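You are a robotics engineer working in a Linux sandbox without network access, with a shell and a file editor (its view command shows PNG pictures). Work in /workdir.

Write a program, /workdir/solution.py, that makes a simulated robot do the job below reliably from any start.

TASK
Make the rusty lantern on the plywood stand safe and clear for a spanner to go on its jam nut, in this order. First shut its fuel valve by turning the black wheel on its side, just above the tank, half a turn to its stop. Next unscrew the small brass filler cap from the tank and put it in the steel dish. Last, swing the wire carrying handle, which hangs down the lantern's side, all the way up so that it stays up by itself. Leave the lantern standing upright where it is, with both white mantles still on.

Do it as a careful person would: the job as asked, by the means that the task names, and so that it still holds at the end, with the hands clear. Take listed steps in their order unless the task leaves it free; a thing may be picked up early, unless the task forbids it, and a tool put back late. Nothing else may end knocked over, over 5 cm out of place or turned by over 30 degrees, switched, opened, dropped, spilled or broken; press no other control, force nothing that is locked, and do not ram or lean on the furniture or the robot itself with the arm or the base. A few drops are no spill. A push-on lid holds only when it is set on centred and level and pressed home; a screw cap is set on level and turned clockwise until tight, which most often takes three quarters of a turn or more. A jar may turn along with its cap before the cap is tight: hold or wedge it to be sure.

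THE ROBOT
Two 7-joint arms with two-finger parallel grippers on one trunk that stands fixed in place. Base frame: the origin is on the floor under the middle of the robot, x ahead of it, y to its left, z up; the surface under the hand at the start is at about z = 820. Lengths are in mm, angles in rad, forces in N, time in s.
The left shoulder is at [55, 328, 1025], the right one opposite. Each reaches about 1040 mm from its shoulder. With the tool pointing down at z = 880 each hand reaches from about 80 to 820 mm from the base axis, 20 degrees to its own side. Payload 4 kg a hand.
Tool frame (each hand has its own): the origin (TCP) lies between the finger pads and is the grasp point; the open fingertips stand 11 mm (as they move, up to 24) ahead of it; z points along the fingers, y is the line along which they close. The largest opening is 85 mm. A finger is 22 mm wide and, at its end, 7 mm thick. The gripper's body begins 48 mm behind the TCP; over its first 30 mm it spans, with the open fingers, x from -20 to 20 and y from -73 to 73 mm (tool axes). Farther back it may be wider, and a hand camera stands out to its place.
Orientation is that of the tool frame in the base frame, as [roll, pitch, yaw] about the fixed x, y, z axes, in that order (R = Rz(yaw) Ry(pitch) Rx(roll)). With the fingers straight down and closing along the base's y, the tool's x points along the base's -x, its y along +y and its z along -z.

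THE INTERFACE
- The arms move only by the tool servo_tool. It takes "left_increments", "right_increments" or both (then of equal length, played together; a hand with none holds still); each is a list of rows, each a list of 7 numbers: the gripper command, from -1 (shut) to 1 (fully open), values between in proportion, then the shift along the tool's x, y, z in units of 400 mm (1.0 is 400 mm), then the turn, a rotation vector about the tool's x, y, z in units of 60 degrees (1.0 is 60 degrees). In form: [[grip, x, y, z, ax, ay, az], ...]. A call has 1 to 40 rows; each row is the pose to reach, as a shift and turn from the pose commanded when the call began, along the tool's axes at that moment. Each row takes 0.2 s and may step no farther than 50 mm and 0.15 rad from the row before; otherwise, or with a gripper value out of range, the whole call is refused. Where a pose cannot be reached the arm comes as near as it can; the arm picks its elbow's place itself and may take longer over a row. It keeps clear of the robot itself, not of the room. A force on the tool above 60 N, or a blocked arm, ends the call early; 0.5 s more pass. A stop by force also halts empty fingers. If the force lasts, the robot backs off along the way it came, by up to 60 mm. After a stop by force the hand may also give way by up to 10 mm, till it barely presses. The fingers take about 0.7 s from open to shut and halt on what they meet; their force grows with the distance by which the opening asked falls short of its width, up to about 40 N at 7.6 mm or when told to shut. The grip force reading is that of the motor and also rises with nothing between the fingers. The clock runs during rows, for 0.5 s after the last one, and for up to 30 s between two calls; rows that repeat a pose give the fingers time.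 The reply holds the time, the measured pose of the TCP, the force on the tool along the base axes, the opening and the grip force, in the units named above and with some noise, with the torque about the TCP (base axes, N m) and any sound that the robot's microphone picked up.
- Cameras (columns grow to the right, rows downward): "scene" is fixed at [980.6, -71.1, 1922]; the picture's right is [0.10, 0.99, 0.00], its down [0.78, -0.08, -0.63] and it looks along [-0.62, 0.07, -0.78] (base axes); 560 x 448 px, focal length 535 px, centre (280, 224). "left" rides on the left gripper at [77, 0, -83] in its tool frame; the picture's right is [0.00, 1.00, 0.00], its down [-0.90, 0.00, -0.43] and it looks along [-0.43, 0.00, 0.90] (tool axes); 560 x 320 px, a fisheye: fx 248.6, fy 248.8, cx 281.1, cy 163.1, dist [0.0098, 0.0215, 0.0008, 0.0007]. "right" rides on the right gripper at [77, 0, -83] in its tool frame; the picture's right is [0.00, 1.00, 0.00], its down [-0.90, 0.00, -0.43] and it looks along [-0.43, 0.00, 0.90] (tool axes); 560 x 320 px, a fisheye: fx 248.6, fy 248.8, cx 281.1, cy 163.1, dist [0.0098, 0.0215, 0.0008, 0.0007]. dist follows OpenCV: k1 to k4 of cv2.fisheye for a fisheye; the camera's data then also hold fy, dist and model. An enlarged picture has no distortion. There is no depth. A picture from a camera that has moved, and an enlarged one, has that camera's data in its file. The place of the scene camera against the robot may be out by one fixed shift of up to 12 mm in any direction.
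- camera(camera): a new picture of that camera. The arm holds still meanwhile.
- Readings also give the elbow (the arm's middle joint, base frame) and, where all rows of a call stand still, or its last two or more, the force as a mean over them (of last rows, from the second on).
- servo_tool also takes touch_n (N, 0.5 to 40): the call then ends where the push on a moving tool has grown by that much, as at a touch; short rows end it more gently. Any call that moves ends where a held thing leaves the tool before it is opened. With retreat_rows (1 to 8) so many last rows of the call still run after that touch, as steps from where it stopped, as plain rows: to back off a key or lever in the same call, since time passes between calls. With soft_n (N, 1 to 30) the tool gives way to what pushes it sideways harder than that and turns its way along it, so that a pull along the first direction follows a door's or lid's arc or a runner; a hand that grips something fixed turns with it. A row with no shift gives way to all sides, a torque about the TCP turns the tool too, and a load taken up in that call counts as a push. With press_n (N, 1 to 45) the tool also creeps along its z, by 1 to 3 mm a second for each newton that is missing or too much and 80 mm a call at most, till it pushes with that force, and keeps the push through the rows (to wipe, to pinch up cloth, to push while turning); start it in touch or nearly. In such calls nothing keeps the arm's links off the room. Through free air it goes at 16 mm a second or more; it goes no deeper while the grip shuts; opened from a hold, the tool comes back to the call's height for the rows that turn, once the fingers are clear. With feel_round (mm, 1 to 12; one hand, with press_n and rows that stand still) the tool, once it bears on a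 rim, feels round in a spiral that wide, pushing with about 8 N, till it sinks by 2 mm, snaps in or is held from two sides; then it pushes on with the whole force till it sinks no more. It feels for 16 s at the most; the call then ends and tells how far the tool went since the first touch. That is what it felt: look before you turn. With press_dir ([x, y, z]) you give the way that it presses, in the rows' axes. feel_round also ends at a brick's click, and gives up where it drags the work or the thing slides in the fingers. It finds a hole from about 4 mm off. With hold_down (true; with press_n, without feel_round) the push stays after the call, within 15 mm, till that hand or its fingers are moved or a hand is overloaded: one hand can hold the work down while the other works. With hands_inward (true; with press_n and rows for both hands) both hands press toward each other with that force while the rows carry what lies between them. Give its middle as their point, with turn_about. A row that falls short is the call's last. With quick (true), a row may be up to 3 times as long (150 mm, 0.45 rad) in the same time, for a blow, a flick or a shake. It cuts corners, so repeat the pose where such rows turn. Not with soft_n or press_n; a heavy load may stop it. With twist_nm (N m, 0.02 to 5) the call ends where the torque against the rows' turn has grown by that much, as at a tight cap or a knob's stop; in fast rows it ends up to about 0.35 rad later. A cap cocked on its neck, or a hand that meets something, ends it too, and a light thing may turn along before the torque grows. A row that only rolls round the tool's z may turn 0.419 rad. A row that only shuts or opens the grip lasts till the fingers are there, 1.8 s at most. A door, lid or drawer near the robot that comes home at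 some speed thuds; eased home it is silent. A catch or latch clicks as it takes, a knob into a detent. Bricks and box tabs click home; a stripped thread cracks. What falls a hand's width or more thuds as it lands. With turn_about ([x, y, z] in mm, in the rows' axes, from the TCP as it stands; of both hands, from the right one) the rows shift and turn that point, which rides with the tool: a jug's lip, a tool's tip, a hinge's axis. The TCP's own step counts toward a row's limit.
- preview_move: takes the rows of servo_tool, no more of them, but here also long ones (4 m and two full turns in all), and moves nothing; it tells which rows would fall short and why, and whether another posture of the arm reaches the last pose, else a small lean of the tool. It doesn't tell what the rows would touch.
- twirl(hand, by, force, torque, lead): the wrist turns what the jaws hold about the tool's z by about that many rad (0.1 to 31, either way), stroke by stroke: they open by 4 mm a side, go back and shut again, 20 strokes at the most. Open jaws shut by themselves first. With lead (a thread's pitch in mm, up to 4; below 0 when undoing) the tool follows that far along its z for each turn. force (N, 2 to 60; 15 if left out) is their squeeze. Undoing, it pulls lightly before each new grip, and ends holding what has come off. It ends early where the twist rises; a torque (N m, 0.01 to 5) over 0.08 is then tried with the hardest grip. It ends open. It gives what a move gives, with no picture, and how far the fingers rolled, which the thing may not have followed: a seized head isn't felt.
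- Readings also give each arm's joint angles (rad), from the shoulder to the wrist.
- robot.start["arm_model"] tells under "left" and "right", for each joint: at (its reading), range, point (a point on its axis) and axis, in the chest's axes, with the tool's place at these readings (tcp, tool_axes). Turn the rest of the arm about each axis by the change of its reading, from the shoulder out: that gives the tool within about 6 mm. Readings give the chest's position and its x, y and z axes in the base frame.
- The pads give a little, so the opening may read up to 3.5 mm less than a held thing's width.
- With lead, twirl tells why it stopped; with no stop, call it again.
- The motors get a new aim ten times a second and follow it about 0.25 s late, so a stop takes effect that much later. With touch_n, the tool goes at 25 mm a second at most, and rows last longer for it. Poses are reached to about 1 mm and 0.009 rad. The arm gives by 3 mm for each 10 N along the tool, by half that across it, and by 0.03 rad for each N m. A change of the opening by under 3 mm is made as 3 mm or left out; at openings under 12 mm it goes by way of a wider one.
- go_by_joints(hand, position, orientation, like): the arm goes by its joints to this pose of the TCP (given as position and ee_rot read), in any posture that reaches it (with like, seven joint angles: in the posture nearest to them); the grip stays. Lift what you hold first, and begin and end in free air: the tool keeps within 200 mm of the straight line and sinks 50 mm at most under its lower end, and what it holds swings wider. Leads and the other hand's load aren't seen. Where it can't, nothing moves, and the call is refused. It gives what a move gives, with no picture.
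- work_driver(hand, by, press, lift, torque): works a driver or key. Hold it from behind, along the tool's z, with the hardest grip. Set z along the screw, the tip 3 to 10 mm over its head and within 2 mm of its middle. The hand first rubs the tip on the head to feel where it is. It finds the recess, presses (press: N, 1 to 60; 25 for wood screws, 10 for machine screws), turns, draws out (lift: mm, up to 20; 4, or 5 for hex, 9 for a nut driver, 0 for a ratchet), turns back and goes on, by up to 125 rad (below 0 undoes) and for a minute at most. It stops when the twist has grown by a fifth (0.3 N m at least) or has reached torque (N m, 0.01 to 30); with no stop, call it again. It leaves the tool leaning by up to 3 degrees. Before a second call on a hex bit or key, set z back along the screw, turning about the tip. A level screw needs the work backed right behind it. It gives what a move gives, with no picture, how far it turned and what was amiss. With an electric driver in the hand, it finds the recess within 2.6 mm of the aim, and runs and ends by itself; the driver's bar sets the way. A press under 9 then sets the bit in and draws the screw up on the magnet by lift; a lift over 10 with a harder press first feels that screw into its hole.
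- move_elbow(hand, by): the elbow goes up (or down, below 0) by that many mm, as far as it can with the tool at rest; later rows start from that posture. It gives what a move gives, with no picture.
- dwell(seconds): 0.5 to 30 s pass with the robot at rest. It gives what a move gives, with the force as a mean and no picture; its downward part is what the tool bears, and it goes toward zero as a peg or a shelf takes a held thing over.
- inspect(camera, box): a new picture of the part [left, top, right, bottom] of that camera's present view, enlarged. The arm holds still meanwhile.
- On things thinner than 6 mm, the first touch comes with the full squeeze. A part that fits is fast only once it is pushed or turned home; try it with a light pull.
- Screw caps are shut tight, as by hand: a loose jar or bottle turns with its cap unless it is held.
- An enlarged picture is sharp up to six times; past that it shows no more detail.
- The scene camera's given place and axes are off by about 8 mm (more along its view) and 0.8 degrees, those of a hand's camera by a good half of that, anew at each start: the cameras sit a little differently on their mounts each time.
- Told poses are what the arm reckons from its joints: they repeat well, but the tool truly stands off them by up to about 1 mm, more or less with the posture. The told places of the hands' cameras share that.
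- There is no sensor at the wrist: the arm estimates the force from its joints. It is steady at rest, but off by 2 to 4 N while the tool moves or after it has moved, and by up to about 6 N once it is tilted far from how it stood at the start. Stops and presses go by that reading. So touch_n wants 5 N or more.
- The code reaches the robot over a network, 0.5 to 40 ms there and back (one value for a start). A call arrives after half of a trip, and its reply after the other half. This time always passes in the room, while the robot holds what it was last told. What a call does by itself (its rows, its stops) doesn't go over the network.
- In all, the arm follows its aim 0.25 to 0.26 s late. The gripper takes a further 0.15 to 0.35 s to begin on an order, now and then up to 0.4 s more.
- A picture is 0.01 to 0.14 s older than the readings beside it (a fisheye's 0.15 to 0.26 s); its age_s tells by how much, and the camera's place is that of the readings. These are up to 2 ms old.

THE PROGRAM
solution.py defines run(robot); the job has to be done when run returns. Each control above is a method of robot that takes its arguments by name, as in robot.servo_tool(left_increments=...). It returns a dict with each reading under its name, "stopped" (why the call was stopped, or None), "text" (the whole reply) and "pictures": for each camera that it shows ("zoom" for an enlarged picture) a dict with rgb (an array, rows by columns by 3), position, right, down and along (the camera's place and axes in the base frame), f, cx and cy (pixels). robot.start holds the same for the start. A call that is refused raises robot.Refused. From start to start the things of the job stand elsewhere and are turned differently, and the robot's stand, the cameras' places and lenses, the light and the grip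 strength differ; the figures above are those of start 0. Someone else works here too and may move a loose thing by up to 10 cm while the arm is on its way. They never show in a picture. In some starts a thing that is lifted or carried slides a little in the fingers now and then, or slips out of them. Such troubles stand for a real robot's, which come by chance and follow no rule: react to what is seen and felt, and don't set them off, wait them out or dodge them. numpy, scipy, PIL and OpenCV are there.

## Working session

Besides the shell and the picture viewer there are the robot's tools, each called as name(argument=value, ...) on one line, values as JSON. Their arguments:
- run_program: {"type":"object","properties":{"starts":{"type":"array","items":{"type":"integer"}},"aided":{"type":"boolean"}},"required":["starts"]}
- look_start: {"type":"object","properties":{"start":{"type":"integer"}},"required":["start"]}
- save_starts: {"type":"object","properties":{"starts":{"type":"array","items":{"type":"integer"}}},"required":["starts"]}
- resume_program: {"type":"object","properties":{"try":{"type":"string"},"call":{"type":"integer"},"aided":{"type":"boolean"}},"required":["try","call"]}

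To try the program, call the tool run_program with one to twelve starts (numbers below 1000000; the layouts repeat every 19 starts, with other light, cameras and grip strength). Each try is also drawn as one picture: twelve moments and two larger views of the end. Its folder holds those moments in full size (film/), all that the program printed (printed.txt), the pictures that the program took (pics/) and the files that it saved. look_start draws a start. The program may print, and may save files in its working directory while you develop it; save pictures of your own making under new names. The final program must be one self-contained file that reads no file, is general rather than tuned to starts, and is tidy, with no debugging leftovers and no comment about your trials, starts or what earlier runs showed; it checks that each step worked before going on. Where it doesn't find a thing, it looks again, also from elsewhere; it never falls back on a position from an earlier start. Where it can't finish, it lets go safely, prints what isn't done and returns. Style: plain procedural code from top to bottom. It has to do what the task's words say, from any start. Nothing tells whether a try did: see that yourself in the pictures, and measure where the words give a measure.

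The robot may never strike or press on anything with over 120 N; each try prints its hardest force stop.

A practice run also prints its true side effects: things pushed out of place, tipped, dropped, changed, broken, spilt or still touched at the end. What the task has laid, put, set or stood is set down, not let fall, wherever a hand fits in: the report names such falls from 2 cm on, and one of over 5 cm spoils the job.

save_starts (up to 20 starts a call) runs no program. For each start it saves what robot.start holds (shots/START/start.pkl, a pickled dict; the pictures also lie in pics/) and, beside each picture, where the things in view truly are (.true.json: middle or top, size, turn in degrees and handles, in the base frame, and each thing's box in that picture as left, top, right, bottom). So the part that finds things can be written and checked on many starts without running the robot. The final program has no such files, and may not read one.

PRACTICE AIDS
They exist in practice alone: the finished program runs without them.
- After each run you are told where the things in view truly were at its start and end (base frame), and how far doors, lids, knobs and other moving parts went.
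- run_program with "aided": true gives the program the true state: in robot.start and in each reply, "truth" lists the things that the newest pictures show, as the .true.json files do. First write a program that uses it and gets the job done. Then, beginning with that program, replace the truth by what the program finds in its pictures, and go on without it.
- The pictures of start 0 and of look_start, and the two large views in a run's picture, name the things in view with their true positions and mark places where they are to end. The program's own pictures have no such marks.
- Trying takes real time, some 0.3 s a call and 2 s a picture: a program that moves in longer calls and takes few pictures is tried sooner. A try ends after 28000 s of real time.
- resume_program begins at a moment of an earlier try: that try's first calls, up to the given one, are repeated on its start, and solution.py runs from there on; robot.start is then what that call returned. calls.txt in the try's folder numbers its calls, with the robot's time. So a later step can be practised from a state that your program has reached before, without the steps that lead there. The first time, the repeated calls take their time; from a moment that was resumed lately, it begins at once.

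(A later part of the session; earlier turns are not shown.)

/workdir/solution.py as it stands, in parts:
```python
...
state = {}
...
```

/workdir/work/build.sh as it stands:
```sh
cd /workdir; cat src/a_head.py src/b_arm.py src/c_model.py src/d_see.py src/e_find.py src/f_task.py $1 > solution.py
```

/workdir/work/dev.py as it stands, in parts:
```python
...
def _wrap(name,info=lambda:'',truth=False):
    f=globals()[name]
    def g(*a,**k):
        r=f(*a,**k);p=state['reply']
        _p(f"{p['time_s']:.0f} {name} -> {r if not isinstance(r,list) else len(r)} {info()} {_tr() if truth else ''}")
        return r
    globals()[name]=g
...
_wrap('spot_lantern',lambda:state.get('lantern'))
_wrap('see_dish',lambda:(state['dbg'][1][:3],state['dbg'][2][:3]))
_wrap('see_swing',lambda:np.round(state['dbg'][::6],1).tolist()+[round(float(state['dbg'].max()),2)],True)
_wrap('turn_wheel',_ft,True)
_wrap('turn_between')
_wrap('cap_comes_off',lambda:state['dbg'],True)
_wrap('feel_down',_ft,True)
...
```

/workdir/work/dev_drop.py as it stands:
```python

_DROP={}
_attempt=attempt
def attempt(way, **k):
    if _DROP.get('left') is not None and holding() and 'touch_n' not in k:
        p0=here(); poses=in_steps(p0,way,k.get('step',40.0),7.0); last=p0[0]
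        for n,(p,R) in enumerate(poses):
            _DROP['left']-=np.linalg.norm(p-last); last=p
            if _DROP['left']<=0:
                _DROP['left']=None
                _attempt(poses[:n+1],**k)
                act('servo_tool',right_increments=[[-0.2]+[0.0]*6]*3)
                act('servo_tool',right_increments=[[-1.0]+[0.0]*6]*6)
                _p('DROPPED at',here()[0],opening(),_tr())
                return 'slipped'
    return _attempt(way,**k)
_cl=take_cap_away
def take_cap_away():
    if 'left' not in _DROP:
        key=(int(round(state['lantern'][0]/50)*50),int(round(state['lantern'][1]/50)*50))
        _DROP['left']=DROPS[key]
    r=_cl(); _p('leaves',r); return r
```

run_program(starts=[6,17,18,5], aided=true)

```text
start 6: the program ran to its end; ended at 317 s after 175 calls; force stops 0; side effects: none; picture: runs/027_start6/film.png
truly, at the start (base frame, mm): fuel valve wheel middle [604.0, 124.0, 989.0], turned to 180.0 degrees (shut 0.0, open 180.0); pressure lantern middle [590.0, 200.0, 1052.0], turned -90.0 degrees; parts dish top [243.0, -79.0, 834.0], turned 46.0 degrees; lantern bail middle [620.0, 158.0, 1003.0], turned to -0.0 degrees (shut 0.0, open 160.0); filler cap middle [513.0, 197.0, 968.0], turned -90.0 degrees; lantern mantle middle [601.0, 224.0, 1089.0], turned -90.0 degrees; looped generator tube middle [580.0, 196.0, 1069.0], turned -90.0 degrees; lantern mantle middle [601.0, 181.0, 1088.0], turned -90.0 degrees; generator jam nut middle [592.0, 194.0, 1023.0], turned to 0.0 degrees (shut 0.0, open 1440.0); pump plunger middle [480.0, -200.0, 830.0], slid to 0.0 (shut 0.0, open 90.0); lighter trigger middle [524.0, -209.0, 829.0], slid to -0.0 (shut 0.0, open 9.0); wire brush middle [400.0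, -520.0, 840.0], turned -82.0 degrees; long gas lighter middle [536.0, -233.0, 829.0], turned -90.0 degrees; brass hand pump middle [480.0, -130.0, 830.0], turned 90.0 degrees; plywood work stand middle [600.0, 181.0, 852.0], turned -84.0 degrees; hard foam pad middle [630.0, 422.0, 840.0], turned -90.0 degrees
truly, at the end (base frame, mm): fuel valve wheel middle [609.0, 126.0, 989.0], turned to 0.0 degrees (shut 0.0, open 180.0); pressure lantern middle [592.0, 201.0, 1052.0], turned -88.0 degrees; parts dish top [243.0, -79.0, 834.0], turned 46.0 degrees; lantern bail middle [600.0, 201.0, 1251.0], turned to 159.1 degrees (shut 0.0, open 160.0); right mantle holder middle [604.0, 181.0, 1112.0], turned to 0.0 degrees (shut 0.0, open 8.0); left mantle holder middle [602.0, 224.0, 1112.0], turned to 0.0 degrees (shut 0.0, open 8.0); lantern mantle middle [603.0, 182.0, 1088.0], turned -88.0 degrees; looped generator tube middle [582.0, 197.0, 1069.0], turned -88.0 degrees; lantern mantle middle [602.0, 226.0, 1089.0], turned -88.0 degrees
truly, parts that move: fuel valve wheel turns from 0 (shut) to 180 (open) degrees: 180 at the start, -0 to 180 on the way, 0 at the end; lantern bail turns from 0 (shut) to 160 (open) degrees: -0 at the start, -0 to 159.1 on the way, 159.1 at the end; generator jam nut turns from 0 (shut) to 1440 (open) degrees: 0 at the start, 0 to 0 on the way, 0 at the end; pump plunger slides from 0 (shut) to 90 (open) mm: 0 at the start, 0 to 0 on the way, 0 at the end; lighter trigger slides from 0 (shut) to 9 (open) mm: -0 at the start, -0 to -0 on the way, -0 at the end; right mantle holder turns from 0 (shut) to 8 (open) degrees: -0 at the start, -0 to -0 on the way, 0 at the end; left mantle holder turns from 0 (shut) to 8 (open) degrees: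 0 at the start, 0 to 0 on the way, 0 at the end; cable tie tail turns from 0 (shut) to -80 (open) degrees: -0 at the start, -0 to -0 on the way, -0 at the end
The valve is shut, the cap lies in the dish and the handle stands up.

start 17: the program ran to its end; ended at 320 s after 178 calls; force stops 0; side effects: none; picture: runs/027_start17/film.png
truly, at the start (base frame, mm): fuel valve wheel middle [704.0, 74.0, 989.0], turned to 180.0 degrees (shut 0.0, open 180.0); pressure lantern middle [690.0, 150.0, 1052.0], turned -90.0 degrees; parts dish top [445.0, 27.0, 834.0], turned 13.0 degrees; lantern bail middle [720.0, 108.0, 1003.0], turned to -0.0 degrees (shut 0.0, open 160.0); filler cap middle [613.0, 147.0, 968.0], turned -90.0 degrees; lantern mantle middle [701.0, 174.0, 1089.0], turned -90.0 degrees; looped generator tube middle [680.0, 146.0, 1069.0], turned -90.0 degrees; pump plunger middle [580.0, -250.0, 830.0], slid to 0.0 (shut 0.0, open 90.0); right mantle holder middle [701.0, 129.0, 1112.0], turned to -0.0 degrees (shut 0.0, open 8.0); lantern mantle middle [701.0, 131.0, 1088.0], turned -90.0 degrees; brass hand pump middle [580.0, -180.0, 830.0], turned 90.0 degrees; lighter trigger middle [624.0, -259.0, 829.0], slid to -0.0 (shut 0.0, open 9.0); wire brush middle [500.0, -570.0, 840.0], turned -82.0 degrees; long gas lighter middle [636.0, -283.0, 829.0], turned -90.0 degrees; steel parts dish middle [445.0, 27.0, 841.0], turned 13.0 degrees; hard foam pad middle [730.0, 372.0, 840.0], turned -90.0 degrees
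truly, at the end (base frame, mm): fuel valve wheel middle [703.0, 73.0, 989.0], turned to 0.0 degrees (shut 0.0, open 180.0); pressure lantern middle [689.0, 149.0, 1052.0], turned -90.0 degrees; parts dish top [445.0, 27.0, 834.0], turned 13.0 degrees; lantern bail middle [697.0, 149.0, 1251.0], turned to 159.3 degrees (shut 0.0, open 160.0); right mantle holder middle [701.0, 129.0, 1112.0], turned to 0.0 degrees (shut 0.0, open 8.0); left mantle holder middle [701.0, 172.0, 1112.0], turned to 0.0 degrees (shut 0.0, open 8.0); lantern mantle middle [700.0, 130.0, 1088.0], turned -90.0 degrees; looped generator tube middle [679.0, 145.0, 1069.0], turned -90.0 degrees; lantern mantle middle [700.0, 173.0, 1089.0], turned -90.0 degrees
truly, parts that move: fuel valve wheel turns from 0 (shut) to 180 (open) degrees: 180 at the start, -0 to 180 on the way, 0 at the end; lantern bail turns from 0 (shut) to 160 (open) degrees: -0 at the start, -0 to 159.3 on the way, 159.3 at the end; pump plunger slides from 0 (shut) to 90 (open) mm: 0 at the start, 0 to 0 on the way, 0 at the end; right mantle holder turns from 0 (shut) to 8 (open) degrees: -0 at the start, -0 to -0 on the way, 0 at the end; lighter trigger slides from 0 (shut) to 9 (open) mm: -0 at the start, -0 to -0 on the way, -0 at the end; generator jam nut turns from 0 (shut) to 1440 (open) degrees: 0 at the start, 0 to 0 on the way, 0 at the end; left mantle holder turns from 0 (shut) to 8 (open) degrees: 0 at the start, 0 to 0 on the way, 0 at the end; cable tie tail turns from 0 (shut) to -80 (open) degrees: -0 at the start, -0 to -0 on the way, -0 at the end
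The valve is shut, the cap lies in the dish and the handle stands up.

start 18: the program ran to its end; ended at 321 s after 173 calls; force stops 0; side effects: none; picture: runs/027_start18/film.png
truly, at the start (base frame, mm): fuel valve wheel middle [604.0, 74.0, 989.0], turned to 180.0 degrees (shut 0.0, open 180.0); pressure lantern middle [590.0, 150.0, 1052.0], turned -90.0 degrees; parts dish top [298.0, -57.0, 834.0], turned 39.0 degrees; lantern bail middle [620.0, 108.0, 1003.0], turned to -0.0 degrees (shut 0.0, open 160.0); lantern mantle middle [601.0, 174.0, 1089.0], turned -90.0 degrees; filler cap middle [513.0, 147.0, 968.0], turned -90.0 degrees; looped generator tube middle [580.0, 146.0, 1069.0], turned -90.0 degrees; right mantle holder middle [601.0, 129.0, 1112.0], turned to -0.0 degrees (shut 0.0, open 8.0); lantern mantle middle [601.0, 131.0, 1088.0], turned -90.0 degrees; generator jam nut middle [592.0, 144.0, 1023.0], turned to 0.0 degrees (shut 0.0, open 1440.0); pump plunger middle [480.0, -250.0, 830.0], slid to 0.0 (shut 0.0, open 90.0); lighter trigger middle [524.0, -259.0, 829.0], slid to -0.0 (shut 0.0, open 9.0); brass hand pump middle [480.0, -180.0, 830.0], turned 90.0 degrees; long gas lighter middle [536.0, -283.0, 829.0], turned -90.0 degrees; hard foam pad middle [630.0, 372.0, 840.0], turned -90.0 degrees; wire brush middle [400.0, -570.0, 840.0], turned -82.0 degrees
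truly, at the end (base frame, mm): fuel valve wheel middle [604.0, 76.0, 989.0], turned to 0.0 degrees (shut 0.0, open 180.0); pressure lantern middle [590.0, 153.0, 1052.0], turned -91.0 degrees; parts dish top [298.0, -57.0, 834.0], turned 39.0 degrees; lantern bail middle [598.0, 154.0, 1251.0], turned to 159.7 degrees (shut 0.0, open 160.0); right mantle holder middle [601.0, 132.0, 1112.0], turned to 0.0 degrees (shut 0.0, open 8.0); left mantle holder middle [602.0, 175.0, 1112.0], turned to 0.0 degrees (shut 0.0, open 8.0); lantern mantle middle [601.0, 133.0, 1088.0], turned -91.0 degrees; looped generator tube middle [580.0, 149.0, 1069.0], turned -91.0 degrees; lantern mantle middle [602.0, 177.0, 1089.0], turned -91.0 degrees; three-eighths spanner middle [542.0, 620.0, 823.0], turned -6.0 degrees
truly, parts that move: fuel valve wheel turns from 0 (shut) to 180 (open) degrees: 180 at the start, -0 to 180 on the way, 0 at the end; lantern bail turns from 0 (shut) to 160 (open) degrees: -0 at the start, -0 to 159.7 on the way, 159.7 at the end; right mantle holder turns from 0 (shut) to 8 (open) degrees: -0 at the start, -0 to -0 on the way, 0 at the end; generator jam nut turns from 0 (shut) to 1440 (open) degrees: 0 at the start, 0 to 0 on the way, 0 at the end; pump plunger slides from 0 (shut) to 90 (open) mm: 0 at the start, 0 to 0 on the way, 0 at the end; lighter trigger slides from 0 (shut) to 9 (open) mm: -0 at the start, -0 to -0 on the way, -0 at the end; left mantle holder turns from 0 (shut) to 8 (open) degrees: 0 at the start, 0 to 0 on the way, 0 at the end; cable tie tail turns from 0 (shut) to -80 (open) degrees: -0 at the start, -0 to -0 on the way, -0 at the end
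The valve is shut, the cap lies in the dish and the handle stands up.

start 5: the program ran to its end; ended at 324 s after 176 calls; force stops 0; side effects: none; picture: runs/027_start5/film.png
truly, at the start (base frame, mm): fuel valve wheel middle [704.0, 74.0, 989.0], turned to 180.0 degrees (shut 0.0, open 180.0); pressure lantern middle [690.0, 150.0, 1052.0], turned -90.0 degrees; parts dish top [348.0, -373.0, 834.0], turned 94.0 degrees; lantern bail middle [720.0, 108.0, 1003.0], turned to -0.0 degrees (shut 0.0, open 160.0); steel parts dish middle [348.0, -373.0, 841.0], turned 94.0 degrees; filler cap middle [613.0, 147.0, 968.0], turned -90.0 degrees; left mantle holder middle [701.0, 172.0, 1112.0], turned to 0.0 degrees (shut 0.0, open 8.0); lantern mantle middle [701.0, 174.0, 1089.0], turned -90.0 degrees; looped generator tube middle [680.0, 146.0, 1069.0], turned -90.0 degrees; pump plunger middle [580.0, -250.0, 830.0], slid to 0.0 (shut 0.0, open 90.0); right mantle holder middle [701.0, 129.0, 1112.0], turned to -0.0 degrees (shut 0.0, open 8.0); lantern mantle middle [701.0, 131.0, 1088.0], turned -90.0 degrees; brass hand pump middle [580.0, -180.0, 830.0], turned 90.0 degrees; lighter trigger middle [624.0, -259.0, 829.0], slid to -0.0 (shut 0.0, open 9.0); wire brush middle [500.0, -570.0, 840.0], turned -82.0 degrees; long gas lighter middle [636.0, -283.0, 829.0], turned -90.0 degrees
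truly, at the end (base frame, mm): fuel valve wheel middle [709.0, 75.0, 989.0], turned to 0.0 degrees (shut 0.0, open 180.0); pressure lantern middle [691.0, 150.0, 1052.0], turned -87.0 degrees; parts dish top [348.0, -373.0, 834.0], turned 94.0 degrees; lantern bail middle [699.0, 150.0, 1251.0], turned to 158.8 degrees (shut 0.0, open 160.0); right mantle holder middle [703.0, 131.0, 1112.0], turned to 0.0 degrees (shut 0.0, open 8.0); left mantle holder middle [700.0, 173.0, 1112.0], turned to 0.0 degrees (shut 0.0, open 8.0); lantern mantle middle [702.0, 132.0, 1088.0], turned -87.0 degrees; looped generator tube middle [681.0, 146.0, 1069.0], turned -87.0 degrees; lantern mantle middle [700.0, 175.0, 1089.0], turned -87.0 degrees
truly, parts that move: fuel valve wheel turns from 0 (shut) to 180 (open) degrees: 180 at the start, -0 to 180 on the way, 0 at the end; lantern bail turns from 0 (shut) to 160 (open) degrees: -0 at the start, -0 to 158.8 on the way, 158.8 at the end; left mantle holder turns from 0 (shut) to 8 (open) degrees: 0 at the start, 0 to 0 on the way, 0 at the end; pump plunger slides from 0 (shut) to 90 (open) mm: 0 at the start, 0 to 0 on the way, 0 at the end; right mantle holder turns from 0 (shut) to 8 (open) degrees: -0 at the start, -0 to -0 on the way, 0 at the end; lighter trigger slides from 0 (shut) to 9 (open) mm: -0 at the start, -0 to -0 on the way, -0 at the end; generator jam nut turns from 0 (shut) to 1440 (open) degrees: 0 at the start, 0 to 0 on the way, 0 at the end; cable tie tail turns from 0 (shut) to -80 (open) degrees: -0 at the start, -0 to -0 on the way, -0 at the end
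The valve is shut, the cap lies in the dish and the handle stands up.
```

```bash
cd /workdir; for s in 6 17 18 5; do grep -E "feel_down|cap_lies|   !" runs/027_start$s/log.txt | sed -E 's/\| wheel.*//' | cut -c1-190; echo; done; ls runs/027_start17/film; grep -n " s " runs/027_start17/calls.txt | sed -n '140,160p'; ls runs/027_start17/pics | tail -30
```

```text
   ! 250.9 servo_tool stopped in row 23 (right hand): the force on the tool changed by as much as was asked; the   [245.  -77.4 860.1] 22.1
251 feel_down -> True op 22.1 F [0.1, -1.2, 0.9] T [0.05, -0.03, 0.13] p [245.  -77.4 860.1] cap [242.0, -72.0, 851.0] -159.0 23 
259 cap_lies_in -> True  cap [244.0, -76.0, 843.0] -160.0  

   ! 251.1 servo_tool stopped in row 22 (right hand): the force on the tool changed by as much as was asked; the   [444.5  25.9 860.5] 22.1
251 feel_down -> True op 22.1 F [-0.9, -0.1, 1.3] T [-0.07, -0.11, -0.12] p [444.5  25.9 860.5] cap [451.0, 31.0, 849.0] 128.0 20 
259 cap_lies_in -> True  cap [449.0, 29.0, 843.0] 128.0  

   ! 250.6 servo_tool stopped in row 22 (right hand): the force on the tool changed by as much as was asked; the   [299.6 -58.8 860.3] 22.4
251 feel_down -> True op 22.4 F [-0.9, 0.4, 2.2] T [-0.3, -0.28, -0.05] p [299.6 -58.8 860.3] cap [296.0, -52.0, 849.0] -153.0 20 
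258 cap_lies_in -> True  cap [298.0, -55.0, 843.0] -156.0  

   ! 257.6 servo_tool stopped in row 23 (right hand): the force on the tool changed by as much as was asked; the   [ 347.9 -374.2  860.7] 22.1
258 feel_down -> True op 22.1 F [4.2, 0.9, 0.5] T [0.06, 0.68, 0.32] p [ 347.9 -374.2  860.7] cap [349.0, -369.0, 851.0] 159.0 20 
266 cap_lies_in -> True  cap [348.0, -373.0, 843.0] 156.0  

00_0s.png
01_15s.png
02_44s.png
03_72s.png
04_93s.png
05_121s.png
06_135s.png
07_164s.png
08_198s.png
09_232s.png
10_276s.png
11_320s.png
140:140 255.1 s servo_tool
141:141 256.5 s servo_tool
142:142 257.5 s dwell
143:143 257.6 s camera
144:144 259.0 s dwell
145:145 259.0 s camera
146:146 259.1 s camera
147:147 260.2 s servo_tool
148:148 261.8 s servo_tool
149:149 276.1 s go_by_joints
150:150 277.1 s dwell
151:151 277.2 s camera
152:152 277.2 s inspect
153:153 283.1 s servo_tool
154:154 284.2 s dwell
155:155 284.2 s camera
156:156 284.2 s inspect
157:157 288.6 s servo_tool
158:158 289.5 s servo_tool
159:159 290.2 s servo_tool
160:160 291.6 s servo_tool
161_right.json
161_right.png
164_right.json
164_right.png
169_right.json
169_right.png
172_right.json
172_right.png
173_right.json
173_right.png
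179_right.json
179_right.png
180_zoom.json
180_zoom.png
183_right.json
183_right.png
184_zoom.json
184_zoom.png
200_right.json
200_right.png
201_zoom.json
201_zoom.png
202_right.json
202_right.png
205_right.json
205_right.png
206_zoom.json
206_zoom.png
207_right.json
207_right.png
```

View /workdir/runs/027_start17/film.png

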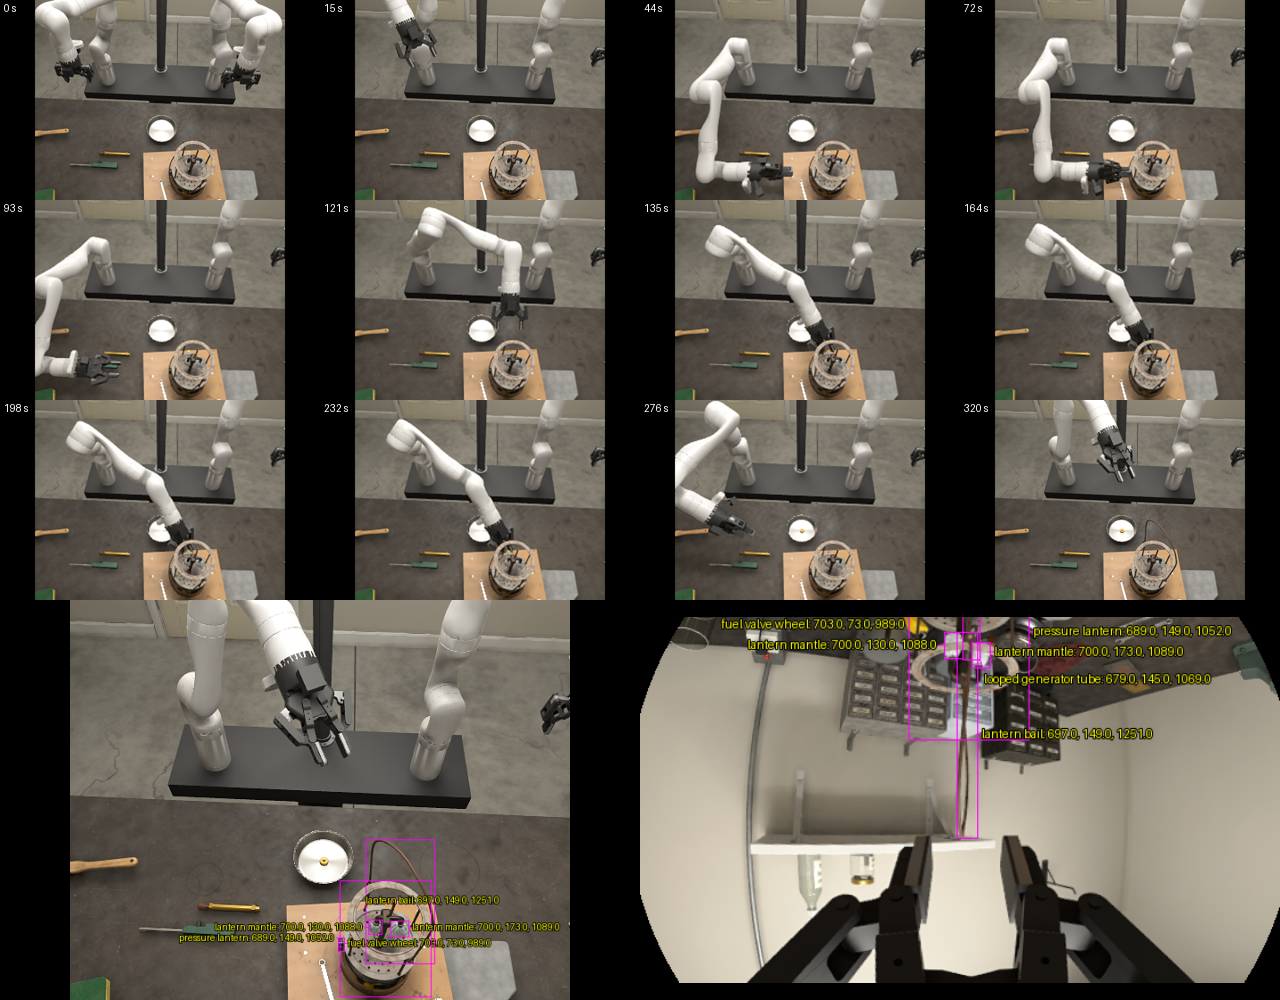

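```bash
cd /workdir; (cat work/dev.py work/dev_drop.py; echo "DROPS={(650,150):150,(650,200):55,(700,200):40,(700,150):90,(600,200):70,(600,150):230}") > /tmp/d.py; sh work/build.sh /tmp/d.py; python3 -c "import solution"
```

```text
(no output)
```

run_program(starts=[13,2,4,15], aided=true)

```text
start 13: the program ran to its end; ended at 439 s after 271 calls; force stops 0; side effects: lantern/cap tipped; picture: runs/028_start13/film.png
truly, at the start (base frame, mm): fuel valve wheel middle [704.0, 124.0, 989.0], turned to 180.0 degrees (shut 0.0, open 180.0); pressure lantern middle [690.0, 200.0, 1052.0], turned -90.0 degrees; parts dish top [376.0, -143.0, 834.0], turned 93.0 degrees; lantern bail middle [720.0, 158.0, 1003.0], turned to -0.0 degrees (shut 0.0, open 160.0); filler cap middle [613.0, 197.0, 968.0], turned -90.0 degrees; left mantle holder middle [701.0, 222.0, 1112.0], turned to 0.0 degrees (shut 0.0, open 8.0); looped generator tube middle [680.0, 196.0, 1069.0], turned -90.0 degrees; lantern mantle middle [701.0, 224.0, 1089.0], turned -90.0 degrees; steel parts dish middle [376.0, -143.0, 841.0], turned 93.0 degrees; right mantle holder middle [701.0, 179.0, 1112.0], turned to -0.0 degrees (shut 0.0, open 8.0); lantern mantle middle [701.0, 181.0, 1088.0], turned -90.0 degrees; generator jam nut middle [692.0, 194.0, 1023.0], turned to 0.0 degrees (shut 0.0, open 1440.0); wire brush middle [500.0, -520.0, 840.0], turned -82.0 degrees; pump plunger middle [580.0, -200.0, 830.0], slid to 0.0 (shut 0.0, open 90.0); lighter trigger middle [624.0, -209.0, 829.0], slid to -0.0 (shut 0.0, open 9.0); brass hand pump middle [580.0, -130.0, 830.0], turned 90.0 degrees
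truly, at the end (base frame, mm): fuel valve wheel middle [705.0, 125.0, 989.0], turned to 0.0 degrees (shut 0.0, open 180.0); pressure lantern middle [687.0, 200.0, 1052.0], turned -87.0 degrees; parts dish top [376.0, -143.0, 834.0], turned 93.0 degrees; lantern bail middle [696.0, 201.0, 1251.0], turned to 159.1 degrees (shut 0.0, open 160.0); right mantle holder middle [699.0, 181.0, 1112.0], turned to 0.0 degrees (shut 0.0, open 8.0); left mantle holder middle [697.0, 223.0, 1112.0], turned to 0.0 degrees (shut 0.0, open 8.0); lantern mantle middle [699.0, 182.0, 1088.0], turned -87.0 degrees; looped generator tube middle [677.0, 196.0, 1069.0], turned -87.0 degrees; lantern mantle middle [697.0, 225.0, 1089.0], turned -87.0 degrees
truly, parts that move: fuel valve wheel turns from 0 (shut) to 180 (open) degrees: 180 at the start, -0 to 180 on the way, 0 at the end; lantern bail turns from 0 (shut) to 160 (open) degrees: -0 at the start, -0 to 159.1 on the way, 159.1 at the end; left mantle holder turns from 0 (shut) to 8 (open) degrees: 0 at the start, 0 to 0 on the way, 0 at the end; right mantle holder turns from 0 (shut) to 8 (open) degrees: -0 at the start, -0 to -0 on the way, 0 at the end; generator jam nut turns from 0 (shut) to 1440 (open) degrees: 0 at the start, 0 to 0 on the way, 0 at the end; pump plunger slides from 0 (shut) to 90 (open) mm: 0 at the start, 0 to 0 on the way, 0 at the end; lighter trigger slides from 0 (shut) to 9 (open) mm: -0 at the start, -0 to -0 on the way, -0 at the end; cable tie tail turns from 0 (shut) to -80 (open) degrees: -0 at the start, -0 to -0 on the way, -0 at the end
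The valve is shut, the cap lies in the dish and the handle stands up.

start 2: the program ran to its end; ended at 364 s after 210 calls; force stops 0; side effects: lantern/cap tipped; picture: runs/028_start2/film.png
truly, at the start (base frame, mm): fuel valve wheel middle [654.0, 74.0, 989.0], turned to 180.0 degrees (shut 0.0, open 180.0); pressure lantern middle [640.0, 150.0, 1052.0], turned -90.0 degrees; parts dish top [332.0, -119.0, 834.0], turned 35.0 degrees; lantern bail middle [670.0, 108.0, 1003.0], turned to -0.0 degrees (shut 0.0, open 160.0); filler cap middle [563.0, 147.0, 968.0], turned -90.0 degrees; lantern mantle middle [651.0, 174.0, 1089.0], turned -90.0 degrees; looped generator tube middle [630.0, 146.0, 1069.0], turned -90.0 degrees; right mantle holder middle [651.0, 129.0, 1112.0], turned to -0.0 degrees (shut 0.0, open 8.0); generator jam nut middle [642.0, 144.0, 1023.0], turned to 0.0 degrees (shut 0.0, open 1440.0); lantern mantle middle [651.0, 131.0, 1088.0], turned -90.0 degrees; pump plunger middle [530.0, -250.0, 830.0], slid to 0.0 (shut 0.0, open 90.0); lighter trigger middle [574.0, -259.0, 829.0], slid to -0.0 (shut 0.0, open 9.0); steel parts dish middle [332.0, -119.0, 841.0], turned 35.0 degrees; brass hand pump middle [530.0, -180.0, 830.0], turned 90.0 degrees; long gas lighter middle [586.0, -283.0, 829.0], turned -90.0 degrees; wire brush middle [450.0, -570.0, 840.0], turned -82.0 degrees
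truly, at the end (base frame, mm): fuel valve wheel middle [658.0, 75.0, 989.0], turned to 0.0 degrees (shut 0.0, open 180.0); pressure lantern middle [641.0, 151.0, 1052.0], turned -88.0 degrees; parts dish top [332.0, -119.0, 834.0], turned 35.0 degrees; lantern bail middle [649.0, 151.0, 1251.0], turned to 159.3 degrees (shut 0.0, open 160.0); right mantle holder middle [653.0, 131.0, 1112.0], turned to 0.0 degrees (shut 0.0, open 8.0); left mantle holder middle [651.0, 174.0, 1112.0], turned to 0.0 degrees (shut 0.0, open 8.0); lantern mantle middle [653.0, 132.0, 1088.0], turned -88.0 degrees; looped generator tube middle [631.0, 147.0, 1069.0], turned -88.0 degrees; lantern mantle middle [651.0, 175.0, 1089.0], turned -88.0 degrees
truly, parts that move: fuel valve wheel turns from 0 (shut) to 180 (open) degrees: 180 at the start, -0 to 180 on the way, 0 at the end; lantern bail turns from 0 (shut) to 160 (open) degrees: -0 at the start, -0 to 159.3 on the way, 159.3 at the end; right mantle holder turns from 0 (shut) to 8 (open) degrees: -0 at the start, -0 to -0 on the way, 0 at the end; generator jam nut turns from 0 (shut) to 1440 (open) degrees: 0 at the start, 0 to 0 on the way, 0 at the end; pump plunger slides from 0 (shut) to 90 (open) mm: 0 at the start, 0 to 0 on the way, 0 at the end; lighter trigger slides from 0 (shut) to 9 (open) mm: -0 at the start, -0 to -0 on the way, -0 at the end; left mantle holder turns from 0 (shut) to 8 (open) degrees: 0 at the start, 0 to 0 on the way, 0 at the end; cable tie tail turns from 0 (shut) to -80 (open) degrees: -0 at the start, -0 to -0 on the way, -0 at the end
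The valve is shut, the cap lies in the dish and the handle stands up.

start 4: the program ran to its end; ended at 366 s after 209 calls; force stops 0; side effects: none; picture: runs/028_start4/film.png
truly, at the start (base frame, mm): fuel valve wheel middle [604.0, 74.0, 989.0], turned to 180.0 degrees (shut 0.0, open 180.0); pressure lantern middle [590.0, 150.0, 1052.0], turned -90.0 degrees; parts dish top [374.0, -312.0, 834.0], turned -5.0 degrees; lantern bail middle [620.0, 108.0, 1003.0], turned to -0.0 degrees (shut 0.0, open 160.0); lantern mantle middle [601.0, 174.0, 1089.0], turned -90.0 degrees; filler cap middle [513.0, 147.0, 968.0], turned -90.0 degrees; looped generator tube middle [580.0, 146.0, 1069.0], turned -90.0 degrees; steel parts dish middle [374.0, -312.0, 841.0], turned -5.0 degrees; lantern mantle middle [601.0, 131.0, 1088.0], turned -90.0 degrees; generator jam nut middle [592.0, 144.0, 1023.0], turned to 0.0 degrees (shut 0.0, open 1440.0); pump plunger middle [480.0, -250.0, 830.0], slid to 0.0 (shut 0.0, open 90.0); lighter trigger middle [524.0, -259.0, 829.0], slid to -0.0 (shut 0.0, open 9.0); brass hand pump middle [480.0, -180.0, 830.0], turned 90.0 degrees; long gas lighter middle [536.0, -283.0, 829.0], turned -90.0 degrees; hard foam pad middle [630.0, 372.0, 840.0], turned -90.0 degrees; wire brush middle [400.0, -570.0, 840.0], turned -82.0 degrees
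truly, at the end (base frame, mm): fuel valve wheel middle [607.0, 81.0, 989.0], turned to 0.0 degrees (shut 0.0, open 180.0); pressure lantern middle [589.0, 157.0, 1052.0], turned -87.0 degrees; parts dish top [374.0, -312.0, 834.0], turned -5.0 degrees; lantern bail middle [596.0, 158.0, 1251.0], turned to 160.0 degrees (shut 0.0, open 160.0); right mantle holder middle [601.0, 137.0, 1112.0], turned to 0.0 degrees (shut 0.0, open 8.0); left mantle holder middle [599.0, 180.0, 1112.0], turned to 0.0 degrees (shut 0.0, open 8.0); lantern mantle middle [601.0, 138.0, 1088.0], turned -87.0 degrees; looped generator tube middle [579.0, 152.0, 1069.0], turned -87.0 degrees; lantern mantle middle [599.0, 181.0, 1089.0], turned -87.0 degrees; three-eighths spanner middle [542.0, 620.0, 823.0], turned -6.0 degrees
truly, parts that move: fuel valve wheel turns from 0 (shut) to 180 (open) degrees: 180 at the start, -0 to 180 on the way, 0 at the end; lantern bail turns from 0 (shut) to 160 (open) degrees: -0 at the start, -0 to 160 on the way, 160 at the end; generator jam nut turns from 0 (shut) to 1440 (open) degrees: 0 at the start, 0 to 0 on the way, 0 at the end; pump plunger slides from 0 (shut) to 90 (open) mm: 0 at the start, 0 to 0 on the way, 0 at the end; lighter trigger slides from 0 (shut) to 9 (open) mm: -0 at the start, -0 to -0 on the way, -0 at the end; right mantle holder turns from 0 (shut) to 8 (open) degrees: -0 at the start, -0 to -0 on the way, 0 at the end; left mantle holder turns from 0 (shut) to 8 (open) degrees: 0 at the start, 0 to 0 on the way, 0 at the end; cable tie tail turns from 0 (shut) to -80 (open) degrees: -0 at the start, -0 to -0 on the way, -0 at the end
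The valve is shut, the cap lies in the dish and the handle stands up.

start 15: the program ran to its end; ended at 354 s after 202 calls; force stops 0; side effects: none; picture: runs/028_start15/film.png
truly, at the start (base frame, mm): fuel valve wheel middle [654.0, 124.0, 989.0], turned to 180.0 degrees (shut 0.0, open 180.0); pressure lantern middle [640.0, 200.0, 1052.0], turned -90.0 degrees; parts dish top [351.0, -204.0, 834.0], turned -164.0 degrees; lantern bail middle [670.0, 158.0, 1003.0], turned to -0.0 degrees (shut 0.0, open 160.0); filler cap middle [563.0, 197.0, 968.0], turned -90.0 degrees; lantern mantle middle [651.0, 224.0, 1089.0], turned -90.0 degrees; looped generator tube middle [630.0, 196.0, 1069.0], turned -90.0 degrees; right mantle holder middle [651.0, 179.0, 1112.0], turned to -0.0 degrees (shut 0.0, open 8.0); lantern mantle middle [651.0, 181.0, 1088.0], turned -90.0 degrees; generator jam nut middle [642.0, 194.0, 1023.0], turned to 0.0 degrees (shut 0.0, open 1440.0); steel parts dish middle [351.0, -204.0, 841.0], turned -164.0 degrees; pump plunger middle [530.0, -200.0, 830.0], slid to 0.0 (shut 0.0, open 90.0); wire brush middle [450.0, -520.0, 840.0], turned -82.0 degrees; lighter trigger middle [574.0, -209.0, 829.0], slid to -0.0 (shut 0.0, open 9.0); brass hand pump middle [530.0, -130.0, 830.0], turned 90.0 degrees; long gas lighter middle [586.0, -233.0, 829.0], turned -90.0 degrees
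truly, at the end (base frame, mm): fuel valve wheel middle [654.0, 125.0, 989.0], turned to 0.3 degrees (shut 0.0, open 180.0); pressure lantern middle [640.0, 201.0, 1052.0], turned -90.0 degrees; parts dish top [351.0, -204.0, 834.0], turned -164.0 degrees; lantern bail middle [648.0, 201.0, 1251.0], turned to 159.2 degrees (shut 0.0, open 160.0); right mantle holder middle [651.0, 180.0, 1112.0], turned to 0.0 degrees (shut 0.0, open 8.0); left mantle holder middle [651.0, 223.0, 1112.0], turned to 0.0 degrees (shut 0.0, open 8.0); lantern mantle middle [651.0, 182.0, 1088.0], turned -90.0 degrees; looped generator tube middle [630.0, 197.0, 1069.0], turned -90.0 degrees; lantern mantle middle [651.0, 225.0, 1089.0], turned -90.0 degrees; generator jam nut middle [642.0, 195.0, 1023.0], turned to 0.0 degrees (shut 0.0, open 1440.0)
truly, parts that move: fuel valve wheel turns from 0 (shut) to 180 (open) degrees: 180 at the start, 0.3 to 180 on the way, 0.3 at the end; lantern bail turns from 0 (shut) to 160 (open) degrees: -0 at the start, -0 to 159.2 on the way, 159.2 at the end; right mantle holder turns from 0 (shut) to 8 (open) degrees: -0 at the start, -0 to -0 on the way, 0 at the end; generator jam nut turns from 0 (shut) to 1440 (open) degrees: 0 at the start, 0 to 0 on the way, 0 at the end; pump plunger slides from 0 (shut) to 90 (open) mm: 0 at the start, 0 to 0 on the way, 0 at the end; lighter trigger slides from 0 (shut) to 9 (open) mm: -0 at the start, -0 to -0 on the way, -0 at the end; left mantle holder turns from 0 (shut) to 8 (open) degrees: 0 at the start, 0 to 0 on the way, 0 at the end; cable tie tail turns from 0 (shut) to -80 (open) degrees: -0 at the start, -0 to -0 on the way, -0 at the end
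The valve is shut, the cap lies in the dish and the handle stands up.
```

```bash
cd /workdir; for s in 13 2 4 15; do grep -A200 DROPPED runs/028_start$s/log.txt | grep -vE "see_dish|brass_sights|see_swing|see_lantern" | sed -E 's/\| wheel.*//; s/servo_tool stopped in row [0-9]+ \(right hand\)://; s/F \[.*T \[[^]]*\]//' | cut -c1-170; echo; done
```

```text
DROPPED at [ 584.4  169.2 1000.3] 0.0 cap [591.0, 175.0, 894.0] 119.0  
leaves None
252 find_cap -> [590.1 173.5 891.4]  cap [591.0, 175.0, 894.0] 119.0  
   ! 264.6  the force on the tool changed by as much as was asked; the   [585.7 171.8 908.2] 46.3
265 feel_down -> True op 46.3  p [585.7 171.8 908.2] cap [591.0, 175.0, 894.0] 119.0  
270 pick_up_cap -> 25.0 op 22.1  p [ 474.2  146.2 1021.2] cap [472.0, 147.0, 1004.0] 88.0 25 
   ! 273.7  the held thing left the tool; the commanded pose is now th  THUD [ 402.6  -66.1 1002. ] 0.0
292 find_cap -> [347.2 -52.5 839.1]  cap [346.0, -50.0, 829.0] -6.0 138 
   ! 306.4  the force on the tool changed by as much as was asked; the   [343.5 -52.3 841.3] 46.1
306 feel_down -> True op 46.1  p [343.5 -52.3 841.3] cap [346.0, -50.0, 829.0] -6.0 138 
311 pick_up_cap -> 0.0 op 24.0  p [347.1 -52.7 969.9] cap [346.0, -50.0, 955.0] -3.0 139 
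   ! 323.1  the force on the tool changed by as much as was asked; the   [ 376.5 -142.1  858.2] 24.0
323 feel_down -> True op 24.0  p [ 376.5 -142.1  858.2] cap [376.0, -139.0, 843.0] -3.0 139 
331 cap_lies_in -> False  cap [374.0, -138.0, 843.0] -6.0 137 
344 find_cap -> [ 372.6 -140.   848.3]  cap [374.0, -138.0, 843.0] -6.0 137 
   ! 357.4  the force on the tool changed by as much as was asked; the   [ 374.9 -141.7  855.4] 46.3
357 feel_down -> True op 46.3  p [ 374.9 -141.7  855.4] cap [374.0, -138.0, 843.0] -6.0 137 
362 pick_up_cap -> 0.0 op 24.5  p [ 372.7 -140.4  979. ] cap [370.0, -138.0, 964.0] -5.0 140 
   ! 373.8  the force on the tool changed by as much as was asked; the   [ 377.5 -141.7  858.2] 24.5
374 feel_down -> True op 24.5  p [ 377.5 -141.7  858.2] cap [374.0, -140.0, 843.0] -5.0 140 
382 cap_lies_in -> True  cap [376.0, -140.0, 843.0] -4.0 138 

DROPPED at [ 450.    30.7 1000.2] 0.0 cap [451.0, 27.0, 829.0] -176.0 180 
265 find_cap -> [451.5  28.4 831.5]  cap [451.0, 27.0, 829.0] -176.0 180 
   ! 279.2  the force on the tool changed by as much as was asked; the   [451.1  28.7 841.4] 46.5
279 feel_down -> True op 46.5  p [451.1  28.7 841.4] cap [451.0, 27.0, 829.0] -176.0 180 
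284 pick_up_cap -> 0.0 op 21.9  p [451.1  27.8 962.7] cap [451.0, 26.0, 947.0] -176.0 180 
   ! 297.4  the force on the tool changed by as much as was asked; the   [ 331.4 -117.8  858. ] 21.9
297 feel_down -> True op 21.9  p [ 331.4 -117.8  858. ] cap [332.0, -119.0, 843.0] -161.0 180 
305 cap_lies_in -> True  cap [332.0, -119.0, 843.0] -161.0 180 

DROPPED at [405.6 -53.  998.6] 0.0 cap [407.0, -57.0, 829.0] 125.0  
267 find_cap -> [407.5 -55.7 826.1]  cap [407.0, -57.0, 829.0] 125.0  
   ! 279.2  the force on the tool changed by as much as was asked; the   [407.3 -55.9 841.6] 46.4
279 feel_down -> True op 46.4  p [407.3 -55.9 841.6] cap [407.0, -57.0, 829.0] 125.0  
284 pick_up_cap -> 0.0 op 22.4  p [407.3 -56.1 956.6] cap [407.0, -57.0, 941.0] 125.0  
   ! 297.8  the force on the tool changed by as much as was asked; the   [ 372.4 -310.1  858. ] 22.4
298 feel_down -> True op 22.4  p [ 372.4 -310.1  858. ] cap [372.0, -311.0, 843.0] 125.0  
306 cap_lies_in -> True  cap [373.0, -311.0, 843.0] 125.0  

DROPPED at [ 520.1  161.8 1000.4] 0.0 cap [529.0, 173.0, 894.0] 115.0  
leaves None
254 find_cap -> [528.3 172.4 890.2]  cap [529.0, 173.0, 894.0] 115.0  
   ! 267.6  the force on the tool changed by as much as was asked; the   [523.  172.1 909.3] 46.5
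268 feel_down -> True op 46.5  p [523.  172.1 909.3] cap [529.0, 173.0, 894.0] 115.0  
274 pick_up_cap -> 25.0 op 22.1  p [ 422.9  148.3 1020.2] cap [421.0, 146.0, 1002.0] 146.0 25 
   ! 288.2  the force on the tool changed by as much as was asked; the   [ 352.9 -206.1  860.5] 22.1
288 feel_down -> True op 22.1  p [ 352.9 -206.1  860.5] cap [351.0, -201.0, 843.0] -153.0  
296 cap_lies_in -> True  cap [352.0, -201.0, 843.0] -153.0  
```

```bash
cd /workdir; sed -i '/state\["dbg"\]/d' src/*.py; python3 - <<'EOF'
p='work/dev.py'
s=open(p).read()
s=s.replace("_wrap('see_dish',lambda:(state['dbg'][1][:3],state['dbg'][2][:3]))","_wrap('see_dish')")
s=s.replace("_wrap('see_swing',lambda:np.round(state['dbg'][::6],1).tolist()+[round(float(state['dbg'].max()),2)],True)","_wrap('see_swing',truth=True)")
s=s.replace("_wrap('cap_comes_off',lambda:state['dbg'],True)","_wrap('cap_comes_off',truth=True)")
open(p,'w').write(s)
EOF
sh work/build.sh; grep -n "dbg\|open(\|truth\|print" solution.py; awk 'length>120' solution.py; wc -l solution.py
python3 - <<'EOF'
import ast,re
src=open('/workdir/solution.py').read()
t=ast.parse(src)
names=[]
for n in t.body:
    if isinstance(n,(ast.FunctionDef,ast.ClassDef)): names.append(n.name)
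    elif isinstance(n,ast.Assign):
        for x in ast.walk(n.targets[0]):
            if isinstance(x,ast.Name): names.append(x.id)
    elif isinstance(n,(ast.Import,ast.ImportFrom)):
        names+= [a.asname or a.name for a in n.names]
for n in names:
    if len(re.findall(r'\b'+n+r'\b',src))<2: print('unused',n)
import collections
print([n for n,c in collections.Counter(names).items() if c>1])
EOF
python3 -m pyflakes solution.py 2>&1 | head
```

```text
1075:            print("Not done: %s (%s)." % (", ".join(name for name, _ in steps[done:]), trouble))
1077:    print("The valve is shut, the cap lies in the dish and the handle stands up.")
1077 solution.py
[]
python3.13: No module named pyflakes
```

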